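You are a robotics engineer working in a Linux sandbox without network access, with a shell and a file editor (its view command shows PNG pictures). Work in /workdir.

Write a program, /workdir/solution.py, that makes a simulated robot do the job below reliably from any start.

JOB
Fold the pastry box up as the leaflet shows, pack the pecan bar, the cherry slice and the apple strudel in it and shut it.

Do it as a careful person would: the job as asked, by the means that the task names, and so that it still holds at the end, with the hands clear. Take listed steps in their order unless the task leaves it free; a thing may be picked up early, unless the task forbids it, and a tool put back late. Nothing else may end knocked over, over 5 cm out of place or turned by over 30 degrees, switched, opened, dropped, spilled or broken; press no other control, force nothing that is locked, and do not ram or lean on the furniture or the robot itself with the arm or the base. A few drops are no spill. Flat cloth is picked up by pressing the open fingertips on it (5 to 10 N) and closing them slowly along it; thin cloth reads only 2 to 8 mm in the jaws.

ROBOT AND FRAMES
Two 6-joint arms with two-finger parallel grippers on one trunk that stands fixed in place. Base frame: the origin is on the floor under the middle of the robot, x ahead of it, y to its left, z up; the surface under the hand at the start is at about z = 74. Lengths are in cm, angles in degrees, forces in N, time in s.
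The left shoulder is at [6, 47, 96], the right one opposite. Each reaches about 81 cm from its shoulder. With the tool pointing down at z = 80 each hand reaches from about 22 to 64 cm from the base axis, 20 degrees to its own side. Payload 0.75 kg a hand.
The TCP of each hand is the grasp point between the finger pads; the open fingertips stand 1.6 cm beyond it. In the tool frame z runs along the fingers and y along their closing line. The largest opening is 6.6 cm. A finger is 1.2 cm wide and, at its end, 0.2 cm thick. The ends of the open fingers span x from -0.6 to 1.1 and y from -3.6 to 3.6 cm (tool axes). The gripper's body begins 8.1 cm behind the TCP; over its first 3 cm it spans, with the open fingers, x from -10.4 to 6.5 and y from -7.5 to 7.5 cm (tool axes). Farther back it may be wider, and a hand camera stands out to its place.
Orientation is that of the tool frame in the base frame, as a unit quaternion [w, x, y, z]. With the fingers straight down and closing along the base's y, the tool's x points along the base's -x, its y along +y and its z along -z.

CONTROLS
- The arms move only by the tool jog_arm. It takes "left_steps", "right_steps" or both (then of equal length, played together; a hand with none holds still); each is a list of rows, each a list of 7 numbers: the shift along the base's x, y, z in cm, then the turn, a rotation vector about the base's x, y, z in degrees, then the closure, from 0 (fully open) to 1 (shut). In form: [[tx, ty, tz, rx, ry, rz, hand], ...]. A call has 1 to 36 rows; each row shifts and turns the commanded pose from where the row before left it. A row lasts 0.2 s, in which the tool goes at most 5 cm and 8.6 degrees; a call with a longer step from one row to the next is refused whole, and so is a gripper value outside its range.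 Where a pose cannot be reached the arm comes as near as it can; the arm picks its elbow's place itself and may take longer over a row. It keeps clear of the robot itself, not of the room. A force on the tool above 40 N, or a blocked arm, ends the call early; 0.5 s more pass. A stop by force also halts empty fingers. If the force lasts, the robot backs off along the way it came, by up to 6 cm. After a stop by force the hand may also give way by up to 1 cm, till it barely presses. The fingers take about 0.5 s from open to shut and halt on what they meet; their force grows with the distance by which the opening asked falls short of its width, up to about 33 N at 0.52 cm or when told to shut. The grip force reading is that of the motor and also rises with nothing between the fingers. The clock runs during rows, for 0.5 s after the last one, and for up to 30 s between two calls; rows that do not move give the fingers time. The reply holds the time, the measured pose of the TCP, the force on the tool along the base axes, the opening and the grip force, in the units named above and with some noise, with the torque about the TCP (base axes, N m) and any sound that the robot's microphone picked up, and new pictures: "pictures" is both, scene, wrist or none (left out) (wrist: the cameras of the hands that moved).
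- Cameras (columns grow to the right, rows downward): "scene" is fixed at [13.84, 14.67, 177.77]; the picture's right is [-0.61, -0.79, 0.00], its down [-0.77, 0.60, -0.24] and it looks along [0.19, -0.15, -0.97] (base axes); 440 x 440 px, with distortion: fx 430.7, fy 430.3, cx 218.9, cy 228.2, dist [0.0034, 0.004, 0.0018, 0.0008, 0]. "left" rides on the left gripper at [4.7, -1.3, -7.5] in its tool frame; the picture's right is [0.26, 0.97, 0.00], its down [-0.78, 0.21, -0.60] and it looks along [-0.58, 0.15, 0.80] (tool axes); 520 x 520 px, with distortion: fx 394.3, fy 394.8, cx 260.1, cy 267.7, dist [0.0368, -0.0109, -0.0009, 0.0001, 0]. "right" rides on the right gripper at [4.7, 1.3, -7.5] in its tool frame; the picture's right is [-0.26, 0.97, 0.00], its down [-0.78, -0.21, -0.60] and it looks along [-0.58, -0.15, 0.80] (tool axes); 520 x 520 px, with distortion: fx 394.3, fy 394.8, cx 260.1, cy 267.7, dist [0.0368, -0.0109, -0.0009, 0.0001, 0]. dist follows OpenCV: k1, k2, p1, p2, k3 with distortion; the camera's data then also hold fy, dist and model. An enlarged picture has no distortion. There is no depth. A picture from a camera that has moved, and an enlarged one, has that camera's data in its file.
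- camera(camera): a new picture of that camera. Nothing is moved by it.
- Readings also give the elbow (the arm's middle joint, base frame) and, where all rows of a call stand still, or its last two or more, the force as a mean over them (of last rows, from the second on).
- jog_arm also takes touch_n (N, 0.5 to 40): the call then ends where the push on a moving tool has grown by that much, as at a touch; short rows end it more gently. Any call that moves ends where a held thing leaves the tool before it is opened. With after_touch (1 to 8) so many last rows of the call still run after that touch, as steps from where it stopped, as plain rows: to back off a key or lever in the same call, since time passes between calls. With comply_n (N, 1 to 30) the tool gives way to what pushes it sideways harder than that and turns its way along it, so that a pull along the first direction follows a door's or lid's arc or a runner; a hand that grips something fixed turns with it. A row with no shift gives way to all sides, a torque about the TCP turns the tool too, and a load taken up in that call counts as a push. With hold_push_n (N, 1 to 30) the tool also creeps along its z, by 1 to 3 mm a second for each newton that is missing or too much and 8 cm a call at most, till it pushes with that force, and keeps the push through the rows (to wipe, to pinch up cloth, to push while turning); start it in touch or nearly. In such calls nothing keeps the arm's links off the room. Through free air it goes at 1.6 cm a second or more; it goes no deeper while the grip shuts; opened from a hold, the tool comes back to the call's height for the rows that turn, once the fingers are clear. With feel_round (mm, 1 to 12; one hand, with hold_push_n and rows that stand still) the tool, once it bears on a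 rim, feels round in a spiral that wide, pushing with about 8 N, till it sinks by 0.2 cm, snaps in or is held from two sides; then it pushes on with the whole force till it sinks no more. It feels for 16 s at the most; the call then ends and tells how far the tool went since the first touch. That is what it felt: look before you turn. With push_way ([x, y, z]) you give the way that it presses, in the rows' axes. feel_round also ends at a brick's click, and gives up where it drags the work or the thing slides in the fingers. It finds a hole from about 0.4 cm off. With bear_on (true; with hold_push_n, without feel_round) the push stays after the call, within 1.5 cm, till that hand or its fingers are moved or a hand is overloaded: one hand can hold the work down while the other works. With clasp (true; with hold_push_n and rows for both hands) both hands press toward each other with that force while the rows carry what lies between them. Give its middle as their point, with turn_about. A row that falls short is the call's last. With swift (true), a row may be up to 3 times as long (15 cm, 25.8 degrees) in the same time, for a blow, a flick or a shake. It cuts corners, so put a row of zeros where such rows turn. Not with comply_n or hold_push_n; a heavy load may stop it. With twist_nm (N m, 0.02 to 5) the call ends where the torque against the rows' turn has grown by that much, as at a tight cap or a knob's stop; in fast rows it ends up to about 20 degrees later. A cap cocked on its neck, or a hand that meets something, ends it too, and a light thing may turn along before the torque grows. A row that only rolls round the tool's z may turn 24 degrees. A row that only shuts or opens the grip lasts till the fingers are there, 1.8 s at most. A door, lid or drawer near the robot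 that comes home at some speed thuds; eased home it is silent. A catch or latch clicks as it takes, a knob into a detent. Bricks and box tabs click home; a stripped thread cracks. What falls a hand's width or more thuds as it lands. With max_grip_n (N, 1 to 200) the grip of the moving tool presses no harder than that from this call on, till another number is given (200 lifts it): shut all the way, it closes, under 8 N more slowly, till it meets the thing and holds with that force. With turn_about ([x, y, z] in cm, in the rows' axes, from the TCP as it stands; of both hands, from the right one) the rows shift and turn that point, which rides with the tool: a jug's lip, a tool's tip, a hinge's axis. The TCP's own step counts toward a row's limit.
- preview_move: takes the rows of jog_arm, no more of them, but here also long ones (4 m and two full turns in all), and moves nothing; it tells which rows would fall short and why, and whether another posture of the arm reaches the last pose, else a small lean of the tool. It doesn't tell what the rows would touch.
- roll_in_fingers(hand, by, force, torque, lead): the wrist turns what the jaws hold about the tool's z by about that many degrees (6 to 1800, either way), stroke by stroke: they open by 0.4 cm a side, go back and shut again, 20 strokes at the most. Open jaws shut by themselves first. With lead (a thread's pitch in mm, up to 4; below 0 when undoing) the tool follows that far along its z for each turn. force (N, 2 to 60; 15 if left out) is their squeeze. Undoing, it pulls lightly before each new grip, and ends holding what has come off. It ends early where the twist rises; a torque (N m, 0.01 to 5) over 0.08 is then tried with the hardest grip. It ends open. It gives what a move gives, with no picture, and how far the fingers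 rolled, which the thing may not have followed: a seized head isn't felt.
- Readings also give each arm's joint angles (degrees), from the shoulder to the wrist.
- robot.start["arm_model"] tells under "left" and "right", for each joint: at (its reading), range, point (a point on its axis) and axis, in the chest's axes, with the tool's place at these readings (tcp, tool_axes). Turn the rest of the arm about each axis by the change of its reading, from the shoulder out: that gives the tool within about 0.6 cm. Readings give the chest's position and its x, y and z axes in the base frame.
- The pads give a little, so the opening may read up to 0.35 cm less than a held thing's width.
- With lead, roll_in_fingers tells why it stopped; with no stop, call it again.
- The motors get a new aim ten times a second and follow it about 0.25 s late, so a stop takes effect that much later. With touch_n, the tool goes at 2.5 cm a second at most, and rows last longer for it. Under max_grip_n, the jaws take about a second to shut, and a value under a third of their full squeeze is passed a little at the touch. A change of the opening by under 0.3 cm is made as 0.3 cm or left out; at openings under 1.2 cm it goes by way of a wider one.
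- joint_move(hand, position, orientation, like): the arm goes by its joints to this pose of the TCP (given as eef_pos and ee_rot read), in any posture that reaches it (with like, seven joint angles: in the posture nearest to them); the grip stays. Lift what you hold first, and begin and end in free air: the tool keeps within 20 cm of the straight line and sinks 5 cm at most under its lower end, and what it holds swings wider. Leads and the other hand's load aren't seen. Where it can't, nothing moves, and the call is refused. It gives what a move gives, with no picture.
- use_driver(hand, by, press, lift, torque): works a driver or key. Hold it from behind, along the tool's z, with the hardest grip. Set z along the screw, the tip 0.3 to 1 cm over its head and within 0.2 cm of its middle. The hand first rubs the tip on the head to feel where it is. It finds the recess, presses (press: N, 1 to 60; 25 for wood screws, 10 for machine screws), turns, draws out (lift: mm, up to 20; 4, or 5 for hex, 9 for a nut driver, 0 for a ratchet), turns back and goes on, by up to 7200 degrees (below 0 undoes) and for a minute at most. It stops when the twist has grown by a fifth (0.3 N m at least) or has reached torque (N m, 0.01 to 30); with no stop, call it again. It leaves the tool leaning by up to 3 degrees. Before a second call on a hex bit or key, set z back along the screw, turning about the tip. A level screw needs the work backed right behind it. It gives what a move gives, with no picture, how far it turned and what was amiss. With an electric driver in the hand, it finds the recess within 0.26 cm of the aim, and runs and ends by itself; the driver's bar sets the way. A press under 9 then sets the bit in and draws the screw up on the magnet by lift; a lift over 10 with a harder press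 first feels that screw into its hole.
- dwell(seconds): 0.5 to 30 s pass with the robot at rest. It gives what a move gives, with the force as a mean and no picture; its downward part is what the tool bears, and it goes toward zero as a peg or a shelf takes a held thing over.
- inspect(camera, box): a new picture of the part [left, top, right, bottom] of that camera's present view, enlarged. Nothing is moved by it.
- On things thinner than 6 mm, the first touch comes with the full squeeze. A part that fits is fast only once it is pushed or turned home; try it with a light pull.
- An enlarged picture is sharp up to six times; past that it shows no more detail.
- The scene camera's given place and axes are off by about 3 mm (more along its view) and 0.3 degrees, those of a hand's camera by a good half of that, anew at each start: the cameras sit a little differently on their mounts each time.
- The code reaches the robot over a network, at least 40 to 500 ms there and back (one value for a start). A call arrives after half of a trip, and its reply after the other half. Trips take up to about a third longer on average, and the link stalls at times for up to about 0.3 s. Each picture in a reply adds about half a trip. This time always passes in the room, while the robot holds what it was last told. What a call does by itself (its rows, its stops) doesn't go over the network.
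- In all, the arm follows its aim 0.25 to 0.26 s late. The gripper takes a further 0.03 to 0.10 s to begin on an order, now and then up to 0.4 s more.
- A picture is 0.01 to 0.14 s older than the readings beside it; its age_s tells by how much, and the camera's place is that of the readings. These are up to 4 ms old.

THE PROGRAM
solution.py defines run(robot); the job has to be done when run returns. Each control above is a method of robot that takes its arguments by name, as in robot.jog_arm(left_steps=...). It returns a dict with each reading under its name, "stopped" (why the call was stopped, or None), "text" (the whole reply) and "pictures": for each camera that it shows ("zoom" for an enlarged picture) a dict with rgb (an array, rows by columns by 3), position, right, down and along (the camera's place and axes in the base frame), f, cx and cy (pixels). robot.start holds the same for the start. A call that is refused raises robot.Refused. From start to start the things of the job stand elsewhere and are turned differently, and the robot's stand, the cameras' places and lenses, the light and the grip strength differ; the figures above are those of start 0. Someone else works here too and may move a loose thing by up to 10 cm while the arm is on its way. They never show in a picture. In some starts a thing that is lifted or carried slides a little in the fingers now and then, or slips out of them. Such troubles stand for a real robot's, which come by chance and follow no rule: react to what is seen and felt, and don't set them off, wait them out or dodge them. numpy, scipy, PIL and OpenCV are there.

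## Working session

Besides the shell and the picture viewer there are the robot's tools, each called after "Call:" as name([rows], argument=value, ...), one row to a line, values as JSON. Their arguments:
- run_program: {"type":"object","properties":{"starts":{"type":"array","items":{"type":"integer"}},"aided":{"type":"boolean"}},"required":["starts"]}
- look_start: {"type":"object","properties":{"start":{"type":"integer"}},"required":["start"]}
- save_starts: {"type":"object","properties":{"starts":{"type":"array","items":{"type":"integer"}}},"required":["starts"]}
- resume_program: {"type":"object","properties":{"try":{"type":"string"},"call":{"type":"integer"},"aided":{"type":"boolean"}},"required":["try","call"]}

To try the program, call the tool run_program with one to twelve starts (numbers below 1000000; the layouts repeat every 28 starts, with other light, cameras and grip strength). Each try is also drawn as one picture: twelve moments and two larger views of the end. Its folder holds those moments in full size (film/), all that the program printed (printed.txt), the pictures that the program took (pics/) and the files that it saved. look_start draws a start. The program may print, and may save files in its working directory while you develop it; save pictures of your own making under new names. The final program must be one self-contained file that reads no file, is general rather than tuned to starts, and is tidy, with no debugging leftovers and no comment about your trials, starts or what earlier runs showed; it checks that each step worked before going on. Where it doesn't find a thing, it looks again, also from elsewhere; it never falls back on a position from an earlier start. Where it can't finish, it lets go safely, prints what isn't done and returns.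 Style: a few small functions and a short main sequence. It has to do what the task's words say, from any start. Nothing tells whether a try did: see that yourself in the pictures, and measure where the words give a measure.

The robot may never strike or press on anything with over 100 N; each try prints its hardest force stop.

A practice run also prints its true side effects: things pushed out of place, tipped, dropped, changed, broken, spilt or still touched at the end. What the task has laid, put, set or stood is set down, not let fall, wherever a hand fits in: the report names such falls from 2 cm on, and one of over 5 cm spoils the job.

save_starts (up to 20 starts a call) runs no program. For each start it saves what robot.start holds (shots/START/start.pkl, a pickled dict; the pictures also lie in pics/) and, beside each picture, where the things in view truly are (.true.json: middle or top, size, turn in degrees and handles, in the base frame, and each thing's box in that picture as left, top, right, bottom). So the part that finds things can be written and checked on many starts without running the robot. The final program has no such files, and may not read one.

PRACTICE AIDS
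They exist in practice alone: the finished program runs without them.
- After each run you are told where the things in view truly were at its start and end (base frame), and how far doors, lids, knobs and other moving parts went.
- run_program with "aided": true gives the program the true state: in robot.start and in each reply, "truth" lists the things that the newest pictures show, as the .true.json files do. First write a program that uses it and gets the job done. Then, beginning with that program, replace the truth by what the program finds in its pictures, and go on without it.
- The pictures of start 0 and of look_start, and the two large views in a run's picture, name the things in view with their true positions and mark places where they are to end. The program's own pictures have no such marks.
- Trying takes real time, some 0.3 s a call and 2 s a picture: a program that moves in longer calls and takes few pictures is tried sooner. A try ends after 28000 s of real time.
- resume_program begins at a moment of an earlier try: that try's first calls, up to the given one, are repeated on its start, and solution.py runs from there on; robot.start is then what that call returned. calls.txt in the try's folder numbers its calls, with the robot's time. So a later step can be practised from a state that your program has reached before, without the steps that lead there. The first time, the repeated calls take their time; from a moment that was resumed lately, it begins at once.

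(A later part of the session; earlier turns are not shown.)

```bash
cd /workdir/dev; cat src/40_fold.py src/50_crease.py
```

```text
# ---------------------------------------------------------------- looking and travelling
SAFE = TABLE + 14
AHEAD, LEFT = np.eye(3)[:2]


def travel(arm, p, R, height=SAFE):
    """Up, across and down to the pose."""
    p0, R0 = arm.goal()
    if p0[2] < height - 1:
        arm.move(np.array([*p0[:2], height]), R0)
    arm.swing(np.array([*p[:2], max(p[2], height)]), R)
    if p[2] < height:
        arm.move(p, R)


def homeward(arm, point):
    return unit((SHOULDER[arm.hand] - point) * [1, 1, 0])


def leaning(arm, point, closing, toward, tilt):
    """Tool axes: leaning by tilt toward a direction, the hand's camera on the side of its shoulder."""
    R = frame(-UP * cosd(tilt) - toward * sind(tilt), closing)
    return R if np.cross(R[:, 1], -UP) @ homeward(arm, point) > 0 else R @ Rz(180)


def easiest(arm, choices, poses, ease=16):
    """The first choice whose poses are reached with ease, or else the one that comes nearest to that."""
    rooms = [min(ease, arm.leeway(*[pose[:2] for pose in poses(choice)])) for choice in choices]
    if max(rooms) < 1:
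        raise Trouble(f'the {arm.hand} hand cannot reach')
    return choices[int(np.argmax(rooms))]


def posture(arm, points, closing, toward=None, least=0):
    """The most upright tool axes with which the fingertips reach all the points with ease."""
    toward = homeward(arm, points[0]) if toward is None else toward
    choices = [leaning(arm, points[0], closing, toward, tilt) for tilt in range(least, 50, 2)]
    return easiest(arm, choices, lambda R: [put(fingertip(), p + z * UP, R) for p in points for z in (0, 9)])


def overlook(point, heading, distance, lean=15):
    """A pose from which the hand's camera, turned toward heading, has the point in its clear middle."""
    R = Rz(heading) @ Ry(lean) @ frame(-UP, LEFT)
    p, R = put(np.array([4.7, 0, -7.5]) + distance * unit([-0.45, 0, 0.89]), point, R)
    return p + UP * max(0, TABLE + 11 - p[2]), R


def survey(arm, point, distance=30, veer=0):
    """Takes the open hand to where its camera has a good view of the point."""
    heading = atand(*-homeward(arm, point)[1::-1]) + veer
    views = [overlook(point, heading, distance, lean) for lean in range(15, -36, -3)]
    travel(arm, *easiest(arm, views, lambda pose: [pose], 15))
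    if arm.read('opening') < OPEN - 0.4:
        arm.set_opening(OPEN)


def park(arm):
    place = np.array([30, 34 if arm.hand == 'left' else -34, TABLE + 28])
    travel(arm, place, leaning(arm, place, LEFT, AHEAD, 0))


def find_blank(cell):
    arm = cell.left
    for place, heading in (((40, 20), -10), ((38, 22), -60), ((45, 10), 20)):
        travel(arm, *overlook([*place, TABLE], heading, 42))
        if cell.look(arm, reach=22, turn=60):
            return
    raise Trouble('the blank was not found')


def locate(cell, arm, maybe=()):
    """Updates the box from where the hand is. If it is not where it was, seeks it; then tells False."""
    cell.doubt(0.1, 0.2)
    if cell.look(arm, maybe):
        return True
    for veer in (0, -35, 35):
        survey(arm, cell.at(0, 3, 0), 38, veer)
        if cell.look(arm, maybe, reach=13, turn=32):
            return False
    raise Trouble('the box was lost from sight')


def inspect(cell, arm, x, y, distance=28, veer=0, maybe=()):
    """Looks at this part of the box."""
    for _ in range(3):
        survey(arm, cell.at(x, y, 2), distance, veer)
        if locate(cell, arm, maybe):
            return
    raise Trouble('the box cannot be made out')


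def see_pastry(cell, name, point, distance):
    point = np.array([*point[:2], TABLE + 1.6])
    survey(cell.right, point, distance)
    view = cell.right.view()
    if cell.wood is None:
        cell.wood = np.median(tints(view)[view.clear > 0], 0)
    return spot(view, cell.wood, name, point, distance / 2)


def find_pastry(cell, name, near=None):
    """Its middle and turn, seen from right above: first near the given place, then all over the table."""
    wide = [(place, 44) for place in ((43, -24), (36, -12), (53, -16), (35, -36), (53, -35), cell.box.p)]
    for point, distance in wide if near is None else [(near, 28)] + wide:
        found = see_pastry(cell, name, point, distance)
        if found and (distance > 28 or np.linalg.norm(found[0][:2] - point[:2]) > 4):
            found = see_pastry(cell, name, found[0], 28)
        if found:
            return found
    raise Trouble(f'the {name} was not found')


# ---------------------------------------------------------------- moving and holding the box
def press_on(arm, point, R, force):
    """Sets the shut fingertips on the point and pushes down."""
    travel(arm, *put(fingertip(), point + 8 * UP, R), height=TABLE + 11)
    arm.set_opening(0.2, max_grip_n=SQUEEZE)
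    arm.move(*put(fingertip(), point + UP, R), step=1.5)
    arm.settle(0.25)
    arm.move(*put(fingertip(), point, R), step=0.4)
    arm.push(-force * UP)


def lift_off(arm, height=9):
    arm.push(np.zeros(3))
    p, R = arm.goal()
    arm.move(p + height * UP, R, step=1.5)


def clear_of_tray(cell, front, places):
    """The first of the places (x, y, yaw) at which the box, reaching this far to its front, is off the tray."""
    middle, turn = cell.tray
    tray = middle + np.array([(a, b, 0) for a in range(-12, 13) for b in range(-8, 9)]) @ Rz(turn).T
    for x, y, yaw in places:
        X, Y, _ = ((tray - [x, y, 0]) @ Rz(yaw)).T
        if not ((np.abs(X) < 13) & (Y > -front)).any():
            break
    return Box([x, y, TABLE], Rz(yaw), cell.box.angles)


def slide(cell, shift):
    """Drags the flat blank with a fingertip."""
    arm, start = cell.left, cell.at(0, 8, THICK) + 2 * unit(shift)
    R = posture(arm, [start, start + shift], LEFT)
    press_on(arm, start, R, 10)
    arm.move(*put(fingertip(), start + shift, R), step=0.8, load=-10 * UP + 3 * unit(shift))
    lift_off(arm)
    cell.box.p += shift
    cell.doubt(1.5, 6)


def carry(cell, goal):
    """Takes the box by its left side and slides it to the goal."""
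    arm, box = cell.left, cell.box
    start, end = (b.point([-11.2, 3, THICK / 2], 'left') for b in (box, goal))
    turn = goal.R @ box.R.T
    choices = [leaning(arm, start, box.R[:, 0], box.R[:, 1], tilt) for tilt in range(0, 44, 2)]
    R = easiest(arm, choices, lambda R: [put(fingertip(), point + z * UP, S) for z in (0, 9)
                                         for point, S in ((start, R), (end, turn @ R))])
    travel(arm, *put(fingertip(), start + 8 * UP, R))
    arm.follow([(*put(fingertip(), start + 3 * UP, R), 4), put(fingertip(), start, R)], step=1)
    arm.set_opening(0, 3, max_grip_n=15)
    arm.move(*put(fingertip(), start + 0.4 * UP, R))
    arm.move(*put(fingertip(), end + 0.3 * UP, turn @ R), step=1, turn=2.5, rest=1)
    p, S = arm.goal()
    arm.set_opening(4)
    lift_off(arm)
    box.R = S @ R.T @ box.R
    box.p += (p + S @ fingertip() - box.point([-11.2, 3, THICK / 2], 'left')) * [1, 1, 0]
    cell.doubt(1, 3, left=2)


def place_box(cell, goal, look_at=0):
    for _ in range(4):
        if np.linalg.norm(cell.box.p - goal.p) < 1.2 and abs(cell.box.yaw() - goal.yaw()) < 4:
            return
        carry(cell, goal)
        inspect(cell, cell.left, 0, look_at, 30)
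    raise Trouble('the box does not come to where it is needed')


def hold(cell, holder, arm, y):
    """One hand holds the base down from its own end of the box; the other then looks at its work."""
    s = 1 if holder.hand == 'left' else -1
    for _ in range(3):
        point = cell.at(0, 6 * s, THICK)
        toward = unit(s * cell.box.R[:, 1] + homeward(holder, point))
        press_on(holder, point, posture(holder, [point], cell.box.R[:, 0], toward, 28), 22)
        inspect(cell, arm, 0, y)
        if np.linalg.norm(holder.tip() - [0, 6 * s, THICK]) < 2.5:
            return
        lift_off(holder)
    raise Trouble('the box cannot be held down')


# ---------------------------------------------------------------- creasing a panel that lies on the table
PRESS, BITE, SQUEEZE, ROCK = 24.0, 16.0, 11.0, 44.0


def rest_angle(peak):
    """Where a crease springs back to after it was bent this far."""
    return 0.62 * max(0, peak - 12)


class Pinch:
    """One fingertip stands on the card inside a crease; the other takes the panel's edge and,
    as the hand rocks inward and shuts, carries it up and over."""

    def __init__(self, cell, arm, name, along, width):
        self.cell, self.arm, self.name, self.along, self.width = cell, arm, name, along, width
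        self.aim()
        self.side = max((1, -1), key=self.room)

    def aim(self):
        parent, point, axis, _ = PANELS['top' if self.name == 'inner' else self.name]
        box = self.cell.box
        self.angle = angle = box.angles[self.name]
        self.out = box.R @ np.cross(UP, [*axis, 0])
        self.inset = min(OPEN - 0.45 - self.width * cosd(max(0, angle - 8)) - angle / 150, 0.85 * self.width)
        self.anchor = box.point([*(point + np.abs(axis) * self.along), THICK], parent) - self.inset * self.out
        self.load = -PRESS * (UP + 0.25 * self.out)

    def room(self, side):
        self.side = side
        return self.arm.leeway(self.pose(0, OPEN, 6), self.lookout(),
                               *[self.pose(tilt, 4) for tilt in np.linspace(0, ROCK, 9)])

    def pose(self, tilt, opening, lift=0.0):
        R = rv(tilt * np.cross(self.out, UP)) @ frame(-UP, self.side * self.out)
        return put(fingertip(-self.side, opening), self.anchor + lift * UP, R)

    def lookout(self):
        """A pose from which the camera sees the panel aslant."""
        p, R = self.pose(15, OPEN, 11)
        return p - 5 * self.out, R

    def opening_for(self, angle, tilt):
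        """The opening at which the outer finger has the panel at this angle."""
        r = np.linspace(0, self.width, 200)
        u = r * cosd(angle) + THICK / 2 * sind(angle) + self.inset
        z = r * sind(angle) - THICK / 2 * (cosd(angle) + 1)
        across, up = u * cosd(tilt) + z * sind(tilt), z * cosd(tilt) - u * sind(tilt)
        return (across - 0.05 * up)[up >= 0].max(initial=0.4)

    def planted(self):
        p, R = self.arm.pose()
        return p + R @ fingertip(-self.side, self.arm.read('opening'))

    def rock(self, tilt, opening, asked, squeeze=SQUEEZE, rest=2):
        """Turns about the planted fingertip, keeping up its push, and gives the new opening."""
        short = PRESS - self.arm.read('contact_force')[2]
        self.load[2] = np.clip(self.load[2] - 0.6 * short, -PRESS - 9, -PRESS + 9)
        if not self.arm.follow([(*self.pose(tilt, opening), asked)], turn=2, rest=rest, load=self.load.copy(),
                               max_grip_n=squeeze):
            self.arm.push(self.load.copy())
        return self.arm.read('opening')

    def plant(self):
        """Stands the inner fingertip on the card, the outer one just off the table. Gives the tilt."""
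        arm, tilt, axis = self.arm, 1.0, np.cross(self.out, UP)
        arm.wake()
        arm.follow([self.pose(tilt, OPEN, 6), self.pose(tilt, OPEN, 0.8)], step=1.6)
        arm.settle()
        arm.move(*self.pose(tilt, OPEN), step=0.4)
        arm.push(-PRESS * UP)
        on_one = arm.read('torque') @ axis
        while self.angle < 22 and tilt > -7:
            arm.move(*self.pose(tilt - 0.7, OPEN), rest=1)
            if arm.read('torque') @ axis > on_one + 0.8:
                break
            tilt -= 0.7
        arm.move(*self.pose(tilt, OPEN), rest=2, load=self.load.copy())
        return tilt

    def pry(self, tilt):
        """Bites the edge of a low panel and rocks till it slips. Gives the tilt and the angle reached."""
        level, reached, squeeze = tilt, 0, BITE if self.angle < 3.5 else SQUEEZE
        opening = self.rock(tilt, 6.1, 4.0, squeeze, rest=5)
        while tilt < ROCK - 5 and opening > 4.4:
            reached = self.angle + (tilt - level + 3) * 6.1 / self.width
            tilt += 6
            opening = self.rock(tilt, opening - 0.1, 4.0, squeeze, rest=1)
        return tilt, reached

    def close(self, tilt, peak):
        """Shuts the fingers on a raised panel, rocking inward. Gives the tilt and the angle reached."""
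        opening = asked = OPEN
        for _ in range(24):
            goal = self.opening_for(92 + (peak - 92) * tilt / ROCK, tilt)
            if opening > asked + 0.25 or opening < goal + 0.2:
                if tilt >= ROCK:
                    break
                tilt = min(ROCK, tilt + 7)
                goal = self.opening_for(92 + (peak - 92) * tilt / ROCK, tilt)
            asked = max(goal - 0.1, opening - 0.7)
            NOTE.append(f'a{tilt:.0f} ask{asked:.1f} goal{goal:.1f}')  #dev
            opening = self.rock(tilt, opening - 0.2, asked)
        return tilt, peak

    def fold(self, peak):
        arm, tilt = self.arm, self.plant()
        first = self.planted()
        tilt, reached = self.pry(tilt) if self.angle < 30 else self.close(tilt, peak)
        arm.grip = 1 - arm.read('opening') / OPEN
        arm.follow([(*self.pose(tilt, OPEN), OPEN)], step=0.3, rest=2, load=-0.6 * PRESS * UP)
        self.cell.box.p += (self.planted() - first) * [1, 1, 0]
        arm.push(np.zeros(3))
        arm.follow([self.pose(tilt, OPEN, 6), self.lookout()])
        return max(self.angle, rest_angle(reached))


def crease(cell, name, along, width, peak, enough):
    """The left hand folds a panel over, as often as it takes till it stays at enough degrees."""
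    arm = cell.left
    for _ in range(10):
        if cell.box.angles[name] >= enough:
            return
        pinch = Pinch(cell, arm, name, along, width)
        if np.linalg.norm(arm.goal()[0] - pinch.lookout()[0]) > 4:
            travel(arm, *pinch.lookout())
            arm.set_opening(OPEN, 1)
            if not locate(cell, arm):
                continue
            pinch.aim()
        angle = pinch.fold(peak)
        log('   expect', name, round(angle))  #dev
        cell.doubt(0.8, 2.5)
        cell.expect(name, angle, 8 + angle / 6)
        locate(cell, arm, [{name: pinch.angle}])
        if pinch.angle >= 30:
            peak = min(180, peak + np.clip((enough + 2 - cell.box.angles[name]) / 0.62, 0, 8))
    raise Trouble(f'the {name} panel does not stay up')
```

```bash
cd /workdir/dev; cat src/60_walls.py src/70_pack.py src/75_lid.py src/78_main.py src/90_dev.py
```

```text
# ---------------------------------------------------------------- the ears and the front wall
def fold_ear(cell, arm, name):
    """One finger sweeps the ear half way in; the other then pinches it flat against the side.

    Tells whether both layers of card were felt between the fingers."""
    sx, sy = np.sign(PANELS[name][3][0])
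    out, end = sx * cell.box.R[:, 0], sy * cell.box.R[:, 1]
    corner = cell.at(8.4 * sx, 8.6 * sy, 0)

    def poses(R, stations):
        return [(*put(fingertip(), corner + (inner + outer) / 2 * out + beyond * end + z * UP, R), outer - inner)
                for inner, outer, beyond, z in stations]
    sweep = [(x - 5.6, x, y, 1.2) for x, y in ((3, 3.7), (0.3, 3.7), (-1.4, 3.7), (-2.6, 2.9), (-3.4, 1.4), (-3.5, -0.6))]
    change = [(-8.8, -3.2, 4.2, 1.6), (-1.7, 3.9, 5.4, 2)]
    pinch = [(-1.7, 3.4, 2.6, 2), (-2.7, 2.4, 0.6, 2), (-2.7, 2.4, -1.2, 2), (-2.4, 1.1, -2.8, 2), (-0.6, 0.6, -2.8, 2)]
    choices = [rv(-aside * cell.box.R[:, 1]) @ leaning(arm, corner, out, end, tilt)
               for aside in (0, 4, 8, 12) for tilt in range(26, 44, 2)]
    R = easiest(arm, choices, lambda R: poses(R, sweep + change + pinch), 10)
    p = poses(R, sweep)[0][0]
    travel(arm, p + 6 * UP, R, height=TABLE + 9)
    arm.set_opening(5.6, 0, max_grip_n=SQUEEZE)
    arm.move(p + UP, R, step=1.5)
    arm.settle(0.25)
    arm.follow(poses(R, sweep), step=0.8, rest=1)
    arm.follow(poses(R, change), step=1.5)
    arm.follow(poses(R, pinch[:3]), step=0.8)
    arm.follow(poses(R, pinch[3:]), step=0.25)
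    arm.set_opening(0, 4)
    felt = arm.read('opening')
    log('felt', name, felt)  #dev
    arm.follow(poses(R, [(-3, 1.4, -2.8, 2)]), step=0.25, rest=1)
    arm.follow(poses(R, [(-3.2, 2.4, 3, 2), (-3.2, 2.4, 4, 8)]), step=1.2)
    cell.expect(name, 92, 12)
    cell.doubt(0.3, 1.5, **{PANELS[name][0]: 3})
    return 0.45 < felt < 1.2


def fold_ears(cell, arm, holder, end):
    """Folds both ears at one end in. The holder stays on the base."""
    y = 9 if end == 'back' else -9
    hold(cell, holder, arm, y)
    for name in (f'left {end} ear', f'right {end} ear'):
        for _ in range(3):
            fold_ear(cell, arm, name)
            inspect(cell, arm, 0, y, maybe=[{name: 10}, {name: 50}])
            if cell.box.angles[name] > 78:
                break
        else:
            raise Trouble(f'the {name} does not stay in')


# Angles of the front, its top and its inner wall; the hand's tilt; Y of the finger behind the wall.
ROLL = ((20, 11, 50, 32, -19), (45, 10, 48, 30, -17), (66, 9, 46, 30, -14), (77, 12, 60, 30, -11),
        (80, 12, 84, 30, -10.1), (84, 22, 112, 25, -9.5), (88, 38, 124, 13, -9.2), (90, 58, 116, 4, -9.2))


def roll_poses(arm, box, stages):
    """Two poses that bring the leading finger to the inner wall, then those that roll the wall over."""
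    X, Y, _ = box.R.T
    if box.angles['front'] < 20:
        low = box.point([3, -18.4, 0], 'inner') * [1, 1, 0] + (TABLE + 0.7) * UP
        stations = [(low + ahead * Y + up * UP, 33, 0.3) for ahead, up in ((-1.3, 6), (-1.3, 0), (-0.3, 0), (1.1, 1.3))]
    else:
        stations = [(box.point([3, -17.6, -off], 'inner') + up * UP, 30, 5) for off, up in ((2.5, 4), (1.5, 0))]
    for front, top, inner, tilt, behind in stages:
        tip = box.bent({'front': front, 'top': top, 'inner': inner}).point([3, -17.6, 0], 'inner')
        stations.append((tip, tilt, np.clip(((tip - box.p) @ Y - behind) / cosd(tilt), 0.3, 6)))

    def poses(upright):
        lead = fingertip(np.sign(upright[:, 1] @ Y), 1) * [0, 1, 0]
        return [(*put(fingertip() + opening * lead, tip, rv(tilt * X) @ upright), opening)
                for tip, tilt, opening in stations]
    return poses(easiest(arm, [leaning(arm, box.p, Y, -X, aside) for aside in range(0, 22, 2)], poses, 8))


def reach_front(arm, above, near):
    travel(arm, *above[:2], height=TABLE + 11)
    arm.set_opening(above[2], 1, max_grip_n=200)
    arm.follow([near], step=1)
    arm.settle(0.2)


def lift_front(cell):
    """Bends the front up by its inner wall, so that it stays about half way."""
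    arm = cell.right
    for _ in range(3):
        above, low, touching, lifting, *rising = roll_poses(arm, cell.box, ROLL[:4])
        reach_front(arm, above, low)
        arm.follow([touching], step=0.5)
        arm.follow([lifting], step=0.5, load=3 * cell.box.R[:, 1])
        arm.follow(rising, step=0.5, turn=2)
        arm.follow([rising[1], (rising[1][0] + 2 * UP - 4 * cell.box.R[:, 1], rising[1][1])], step=1, load=np.zeros(3))
        flat = dict(cell.box.angles)
        for name, angle, spread in (('front', 42, 10), ('top', 6, 5), ('inner', 35, 10)):
            cell.expect(name, angle, spread)
        cell.doubt(0.3, 1.5)
        inspect(cell, arm, 0, -11, 28, 25, maybe=[flat])
        if cell.box.angles['front'] >= 20:
            return
    raise Trouble('the front wall does not come up')


def roll_front(cell):
    """Rolls the inner wall over the ears and pinches the double wall. Tells whether that came together."""
    arm = cell.right
    above, near, *rising, flat, sloping, steep, upright = roll_poses(arm, cell.box, ROLL[2:])
    reach_front(arm, above, near)
    arm.follow(rising, step=0.5, turn=2, load=3 * cell.box.R[:, 1])
    arm.follow([flat], step=0.3, load=-10 * UP)
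    for force in np.minimum(30, np.arange(16, 56, 2)):
        if arm.tip()[2] < 3.3:
            break
        arm.follow([flat], rest=6, load=-force * UP)
    else:
        return False
    arm.follow([sloping], step=0.3, turn=2, load=-8 * UP)
    arm.follow([steep, upright], step=0.3, turn=2, load=-8 * UP)
    arm.set_opening(0, 4)
    return 0.5 < arm.read('opening') < 1.3


def press_tabs(cell):
    """Presses the inner crease of the wall's top till the tabs click into their slots, then presses it flat."""
    arm, (X, Y, _) = cell.left, cell.box.R.T
    toward, clicks = cosd(60) * Y - sind(60) * X, cell.clicks
    R = frame(-UP * cosd(44) - toward * sind(44), -toward)
    ridge = cell.at(-6.2, cell.right.tip()[1] + 0.25, 5.2)
    lift_off(arm, 7)
    arm.swing(*put(fingertip(), ridge + 2 * UP - 9 * R[:, 2], R))
    cell.right.set_opening(0, 1, max_grip_n=8)
    for inward in (0, 0.45, -0.45, 0.9, 0.2, -0.9):
        point = ridge + inward * Y
        arm.move(*put(fingertip(), point + 1.2 * UP, R), step=1, rest=1)
        arm.settle()
        arm.move(*put(fingertip(), point, R), step=0.3)
        for force in (10, 18, 24, 28, 31, 33, 33, 33, 33):
            if arm.tip()[2] < 4.2:
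                break
            home = 0.3 * Y * (cell.clicks > clicks)
            arm.move(*put(fingertip(), point + home, R), rest=5, load=-force * UP)
        lift_off(arm, 2.5)
        if cell.clicks > clicks:
            break
    arm.move(*put(fingertip(), ridge + 4 * UP - 9 * R[:, 2], R))
    return cell.clicks > clicks


def lock_front(cell):
    """Rolls the front wall over the ears and locks its tabs."""
    arm = cell.right
    for _ in range(3):
        hold(cell, cell.left, arm, -9)
        locked = roll_front(cell) and press_tabs(cell)
        arm.push(np.zeros(3))
        arm.set_opening(max(3, arm.read('opening') + 1))
        lift_off(arm)
        if cell.left.load.any():
            lift_off(cell.left)
        cell.doubt(0.6, 2)
        if locked:
            for name in ('front', 'top', 'inner', 'left', 'right', 'left front ear', 'right front ear'):
                cell.expect(name, 89, 1)
            return
        park(cell.left)
        for name, angle in (('front', 50), ('top', 25), ('inner', 65)):
            cell.expect(name, angle, 15)
        cell.doubt(left=4, right=4)
        inspect(cell, arm, 0, -9, 28, 25, maybe=[{'front': 88, 'top': 30, 'inner': 110}])
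    raise Trouble('the tabs of the front wall do not lock')


# ---------------------------------------------------------------- packing
PAD, SOFT = np.array([0.42, 0, 1.0]), 3.5
# Where each pastry is lowered and where it is laid, across the box; the cherry slice moves the pecan bar up.
LANES = {'pecan bar': (3.9, 3.9), 'cherry slice': (-1.5, 0.55), 'apple strudel': (-4.4, -4.4)}


def pastry_axes(cell, name, middle, yaw):
    """The tool's axes for taking the pastry and for laying it lengthwise in the box."""
    arm, (X, Y, _) = cell.right, cell.box.R.T
    lane = cell.at(LANES[name][0], 0, 2)
    choices = []
    for roll in (0, 6, -6, 12, -12, 18, -18):
        for tilt in range(0, 41, 4):
            lay = leaning(arm, lane, X, -Y, tilt)
            choices += [(Rz(yaw + flip) @ Ry(roll) @ cell.box.R.T @ lay, lay) for flip in (0, 180)]
    return easiest(arm, choices, lambda axes: [put(PAD, point + z * UP, R) for z in (0, 7)
                                               for point, R in zip((middle, lane), axes)], 10)


def take_pastry(cell, name, middle, yaw):
    """Grips the pastry softly, unless a last look misses it. Gives the tool's axes for laying it."""
    arm = cell.right
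    R, lay = pastry_axes(cell, name, middle, yaw)
    p = put(PAD, middle + 3 * UP, R)[0]
    travel(arm, p + R @ [2.5, 0, -7], R, height=TABLE + 11)
    found = spot(arm.view(), cell.wood, name, middle, 3, 0.5)
    if not found or np.linalg.norm(found[0] - middle) > 2 or abs(sind(found[1] - yaw)) > 0.25:
        return None
    across = Rz(yaw)[:, 0]
    point = middle + across * (across @ (found[0] - middle))
    point[2] = TABLE + 0.4 + PASTRIES[name] - 0.7
    in_box = np.abs(cell.in_box_frame(point)[:2]).max() < 8
    arm.follow([(*put(PAD, point + 3.5 * UP, R), 4.9 if in_box else 6)], step=1.5)
    arm.settle(0.2)
    arm.move(*put(PAD, point, R), step=0.7)
    arm.set_opening(0, 6, max_grip_n=SOFT)
    return lay


def lay_pastry(cell, name, R):
    """Carries what the right hand holds to its lane and sets it down, as long as it is felt in the fingers."""
    arm, (p0, R0), width = cell.right, cell.right.goal(), cell.right.read('opening')
    lowered, laid = LANES[name]

    def pose(x, z):
        return put(PAD, cell.at(x, 0.2, THICK + PASTRIES[name] - 0.7 + z), R)

    def held(done=True):
        return done and 2.3 < arm.read('opening') < 4.6
    if held() and held(arm.move(p0 + 6.5 * UP, R0, step=1.2)) and held(arm.swing(*pose(lowered, 6.5))):
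        cell.doubt(0.1, 0.2)
        if cell.look(arm):
            arm.move(*pose(lowered, 3.2), step=1.2)
            arm.settle(0.15)
            if held() and held(arm.move(*pose(lowered, 0.3), step=0.6)):
                arm.follow([pose(laid, 0.3), pose(laid, 0)], step=0.3)
        else:
            arm.swing(p0 + 6.5 * UP, R0)
            arm.move(p0, R0, step=0.7)
    arm.set_opening(max(width, 3.4) + 0.7, 3)
    lift_off(arm, 8)


def pack(cell, name):
    """Takes the pastry from wherever it lies till it is seen lying in its lane."""
    near = cell.tray[0]
    for attempt in range(6):
        middle, yaw = find_pastry(cell, name, near)
        X, Y, _ = cell.in_box_frame(middle)
        if abs(X - LANES[name][1]) < 1.1 and abs(Y) < 2.6 and abs(sind(yaw - cell.box.yaw())) < 0.16:
            return
        if attempt:
            inspect(cell, cell.right, 0, 0)
        lay = take_pastry(cell, name, middle, yaw)
        if lay is not None:
            lay_pastry(cell, name, lay)
        near = cell.at(*cell.right.tip())
    raise Trouble(f'the {name} does not come to lie in the box')


# ---------------------------------------------------------------- the lid
WING = {'left wing': 85, 'right wing': 85}


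def wing_pose(box, name, back=0.0):
    """The pose in which the fingers have the wing at the angle at which it enters the box and rubs on its side."""
    s, (X, Y, _) = np.sign(PANELS[name][1][0]), box.R.T
    R = frame(-UP * cosd(40) - Y * sind(40), X)
    R = rv(0.85 * back * X) @ rv(s * (90 - WING[name]) * Y) @ (R if R[2, 0] < 0 else R @ Rz(180))
    box = box.bent({'back': back, 'lid': back / 20, name: WING[name]})
    return put(fingertip(), box.point([9.4 * s, 22.4, THICK / 2], name), R)


def take_wing(cell, name):
    arm, (p, R) = cell.left, wing_pose(cell.box, name)
    travel(arm, p + 6 * UP, R, height=TABLE + 9)
    arm.set_opening(3.5, 0, max_grip_n=8)
    arm.move(p + 0.2 * UP, R, step=1)
    arm.settle(0.12, 4)
    arm.set_opening(0, 4)
    cell.expect(name, WING[name], 1.5)


def guard_pose(cell, opening, lift=0.0):
    point, Y = cell.at(0, -8.5, 5.0 + lift), cell.box.R[:, 1]
    R = leaning(cell.right, point, Y, -Y, 45)
    return put(fingertip(-np.sign(R[2, 1]), opening), point, R)


def raise_lid(cell):
    """Sets both wings, and lifts the lid by the left one while the right hand holds the front wall down."""
    arm = cell.left
    take_wing(cell, 'right wing')
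    arm.set_opening(3.5)
    p, R = guard_pose(cell, 0)
    press_on(cell.right, p + R @ fingertip(), R, 8)
    take_wing(cell, 'left wing')
    arm.follow([wing_pose(cell.box, 'left wing', back) for back in np.linspace(8, 80, 10)], step=1, turn=3)
    arm.set_opening(4)


def shut_poses(arm, box):
    """The fingertip on the lid's outer face: low down till the back wall stands, then sliding outward."""
    X, Y, _ = box.R.T
    stations = [(8, 0, 20, 58), (16, 0, 12, 58), (40, 5, 11, 58), (52, 14, 10, 56), (60, 24, 9, 54), (66, 28, 5, 52), (72, 30, 3.5, 50), (80, 32, 3.2, 48),
                (91, 33, 3.2, 45), (91, 45, 3.8, 45), (91, 60, 5, 45), (90, 72, 7, 45), (90, 78, 9, 45), (90, 85, 10.5, 45)]
    upright = leaning(arm, box.p, X, -X, 0)
    return [put(fingertip(), box.bent({'back': back, 'lid': lid}).point([0, 13.4 + u, -0.35], 'lid'), rv(-tilt * X) @ upright)
            for back, lid, u, tilt in stations]


def shut_lid(cell):
    arm, guard, Y = cell.left, cell.right, cell.box.R[:, 1]
    raise_lid(cell)
    cell.mark('raised')  #dev
    first, *poses, tucked = shut_poses(arm, cell.box)
    lift_off(arm, 4)
    arm.swing(first[0] + 15 * UP + 3 * Y, first[1])
    arm.set_opening(0.2, 0, max_grip_n=SQUEEZE)
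    arm.follow([first, *poses[:7]], step=1.2, turn=3)
    for pose in poses[7:]:
        arm.move(*pose, step=0.6)
        if np.linalg.norm(arm.pose()[0] - pose[0]) > 2:
            raise Trouble('the lid is stuck')
    guard.follow([(*guard_pose(cell, 1.2), 1.2)], step=0.2, rest=2)
    arm.move(*tucked, step=0.4)
    guard.push(np.zeros(3))
    guard.move(guard.goal()[0] + 8 * (UP - Y), guard.goal()[1])
    for force in (4, 10):
        arm.move(*put(fingertip(), cell.at(0, -2.5, 4.8), tucked[1]), step=0.3, rest=3, load=-force * UP)
    lift_off(arm, 14)


# ---------------------------------------------------------------- the job
def get_bearings(cell):
    """Finds the blank and the tray; seeing the blank from several sides shows each arm's errors."""
    find_blank(cell)
    inspect(cell, cell.left, 0, 10, 30, -30)
    park(cell.left)
    inspect(cell, cell.right, 0, -5, 34)
    inspect(cell, cell.right, 0, -8, 24, 30)
    cell.tray = find_pastry(cell, 'cherry slice')
    park(cell.right)


def fold_sides(cell):
    for _ in range(4):
        edge, pinch = cell.at(-12.9, 0, 0)[0], Pinch(cell, cell.left, 'left', 0, 4.5)
        shift = np.array([np.clip(edge, 28, 31) - edge, max(0, 15.5 - cell.box.p[1]), 0])
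        if edge > 26 and pinch.room(pinch.side) > 8 or np.linalg.norm(shift) < 1:
            break
        slide(cell, shift)
        inspect(cell, cell.left, 0, 0, 32)
    crease(cell, 'left', 0, 4.5, 134, 70)
    place_box(cell, clear_of_tray(cell, 21.5, [(39, y, -11) for y in np.arange(14.5, 22, 0.5)]))
    crease(cell, 'right', 3, 4.5, 134, 70)


def fold_all_ears(cell):
    """The inner wall is raised a little first, while the hand that does it has room there."""
    crease(cell, 'inner', 0, 5.0, 100, 12)
    inspect(cell, cell.left, 0, 9)
    fold_ears(cell, cell.left, cell.right, 'back')
    lift_off(cell.right)
    park(cell.right)
    fold_ears(cell, cell.right, cell.left, 'front')


def fold_front(cell):
    lift_front(cell)
    cell.mark('lifted')  #dev
    park(cell.right)
    lift_off(cell.left)
    place_box(cell, clear_of_tray(cell, 14, [(37, y, -3) for y in np.arange(10, 15, 0.5)]))
    cell.mark('placed')  #dev
    lock_front(cell)
    park(cell.right)


def crease_lid(cell):
    inspect(cell, cell.left, 0, 0)
    place_box(cell, clear_of_tray(cell, 11.5, [(41.5, y, 8 - 2 * y) for y in np.arange(4, 11, 0.5)]), 10)
    crease(cell, 'flap', 0, 3.7, 170, 89)
    for wing in WING:
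        crease(cell, wing, 23, 3.7, 150, 83)
    park(cell.left)


def pack_pastries(cell):
    inspect(cell, cell.right, 0, 0)
    for name in LANES:
        pack(cell, name)


def shut_box(cell):
    inspect(cell, cell.right, 0, 0)
    park(cell.right)
    inspect(cell, cell.left, 0, 22, 34)
    shut_lid(cell)
    park(cell.right)
    park(cell.left)


STEPS = (get_bearings, fold_sides, fold_all_ears, fold_front, crease_lid, pack_pastries, shut_box)
TN={'front':'front wall','top':'wall top','inner':'inner wall','back':'back wall','lid':'lid','flap':'lid flap','left':'left side','right':'right side','left wing':'left lid wing','right wing':'right lid wing'}
SHORT={n:''.join(w[0] for w in n.split()).upper() if ' ' in n else n for n in NAMES}
def take_truth(s):
    for t in s.reply.get('truth') or []: s.truth[t['name'].replace('pastry box ','')]=t
def true_angles(s): return {n:s.truth[TN.get(n,n)]['now'] for n in CREASES if TN.get(n,n) in s.truth}
LAST={}
def moved(t,every):
    now=np.array([*t['centre'][:2],t['yaw']/3])
    if not every and np.abs(now-LAST.get('@',0)).max()<0.45: return ''
    LAST['@']=now; return f" @{t['centre'][0]},{t['centre'][1]},{t['yaw']:.0f}"
def state(s,every=False):
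    try: return state0(s,every)
    finally: LAST.update(true_angles(s))
def state0(s,every):
    t=s.truth.get('pastry box')
    return (' '.join(f'{SHORT[n]}={a:.1f}' for n,a in true_angles(s).items() if abs(a)>2.5 and (every or abs(a-LAST.get(n,0))>0.25))+moved(t,every)+(f" z{t['centre'][2]} tilt{t['tilt']}" if t['tilt'] or t['centre'][2]>74.25 else '')) if t else ''
def trace(s,arm,force=False):
    r=s.reply; extra=[l[:160] for l in r['text'].split('\n') if not any(l.startswith(k) for k in ('stops so','time_s','left_','right_','chest','left joints','right joints','pictures','truth'))]
    if s.verbose or force or extra or r['stopped']:
        (p,R),(p0,R0)=arm.pose(),arm.goal(); B=s.box.R
        v=lambda a,n:','.join(f'{x:.{n}f}' for x in a)
        log(f"{s.calls}{arm.hand[0]}",v(B.T@(p+R@fingertip()-s.box.p),1),'e'+v(B.T@(p-p0),1),'F'+v(B.T@arm.read('contact_force'),0),*(['M'+v(B.T@arm.read('torque'),1),'r'+v(B.T@rvec(R@R0.T),1)] if s.verbose>1 else []),f"w{arm.read('opening'):.2f}/{arm.read('grip_force'):.0f}",NOTE.pop() if NOTE else '',state(s),(r['stopped'] or '')[:90],*extra)
NOTE=[]
def compare(s,tag):
    ta=true_angles(s); t=s.truth.get('pastry box'); yaw=atand(s.box.R[1,0],s.box.R[0,0])
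    log(f'{s.calls:3d}  ',tag,('err '+str(np.array([*(s.box.p[:2]-t['centre'][:2]),yaw-t['yaw']]).round(1))) if t else f'box {s.box.p[:2]} {yaw:.1f}',' '.join(f"{SHORT[n]}={a:.0f}±{s.spread(n):.0f}"+(f'({ta[n]:.0f})' if n in ta else '') for n,a in s.box.angles.items() if n!='base' and (s.spread(n)>1.5 or abs(a-ta.get(n,0))>1.5)))
def overlay(v,box,col=(0,0,255)):
    im=v.rgb.copy(); uv=v.linearised(box,box.p)[0]
    for (x,y) in uv: cv2.circle(im,(int(x*4+.5),int(y*4+.5)),4,col,-1,cv2.LINE_AA,2)
    return im
def shot(s,view,box,quality):
    n=len(s.shots); s.shots.append(s.calls)
    cv2.imwrite(f'fit_{s.calls:04d}.jpg',overlay(view,box)[...,::-1])
def snapshot(s):
    d={k:v for k,v in s.__dict__.items() if k not in('robot','reply','left','right','box')}
    d['box']=(s.box.p,s.box.R,s.box.angles)
    for h in('left','right'): d[h]={k:v for k,v in getattr(s,h).__dict__.items() if k!='cell'}
    return d
def mark(s,name):
    log(f'==== {name} call {s.calls} t={s.reply["time_s"]}',state(s,True)); pickle.dump(snapshot(s),open(f'ck_{name}.pkl','wb'))
SNAPS={}
REPLIES={}
def snap(s):
    SNAPS[s.calls]=pickle.dumps(snapshot(s))
    REPLIES[s.calls]={**{k:v for k,v in s.reply.items() if k not in ('pictures','text','arm_model')},'sent':{h:getattr(s,h).sent for h in ('left','right')}}
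def restore(s,d):
    s.box=Box(*d.pop('box'))
    for h in('left','right'): getattr(s,h).__dict__.update(d.pop(h))
    s.__dict__.update(d); s.take_truth()
def zoom(s,P=None,half=14):
    p=s.reply['pictures'].get('scene') if 0 else getattr(s,'scene_cam',None)
    if p is None:
        p=s.call('camera',camera='scene')['pictures']['scene']; p=s.scene_cam={k:v for k,v in p.items() if k!='rgb'}
    P=s.at(0,0,2) if P is None else P
    Q=(P-p['position'])@np.column_stack([p['right'],p['down'],p['along']]); u=p['f']*Q[:2]/Q[2]+[p['cx'],p['cy']]
    w=half*p['f']/Q[2]; u=np.clip(u,w,440-w)
    r=s.call('inspect',camera='scene',box=[int(x) for x in (u[0]-w,u[1]-w,u[0]+w,u[1]+w)])
    cv2.imwrite(f'fit_{s.calls:04d}.jpg',r['pictures']['zoom']['rgb'][...,::-1])
for f in (snap,take_truth,trace,compare,shot,mark,zoom): setattr(Cell,f.__name__,f)
class HOOK:
    cell=None
    def pastry(name,view,middle,yaw):
        t=HOOK.cell.truth.get(name); im=view.rgb.copy()
        cv2.polylines(im,[np.int32(view.pixels(middle+np.array([(1.95,5,0),(1.95,-5,0),(-1.95,-5,0),(-1.95,5,0)])@Rz(yaw).T))],True,(0,0,255))
        cv2.imwrite(f'fit_{HOOK.cell.calls:04d}.jpg',im[...,::-1])
        return t and f"err {(middle-t['centre'])[:2].round(1)} {(yaw-t['yaw']+90)%180-90:.0f} z{t['centre'][2]} tilt{t['tilt']}"
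def run(robot):
    cell=HOOK.cell=Cell(robot)
    if 'RESUME' in globals():
        import base64; restore(cell,pickle.loads(base64.b64decode(RESUME)))
    try: main(cell)
    except Exception: log(traceback.format_exc()[-900:])
    pickle.dump(SNAPS,open('snaps.pkl','wb')); pickle.dump(REPLIES,open('replies.pkl','wb'))
    log('==== end call',cell.calls,'t',cell.reply['time_s'],state(cell,True))
```

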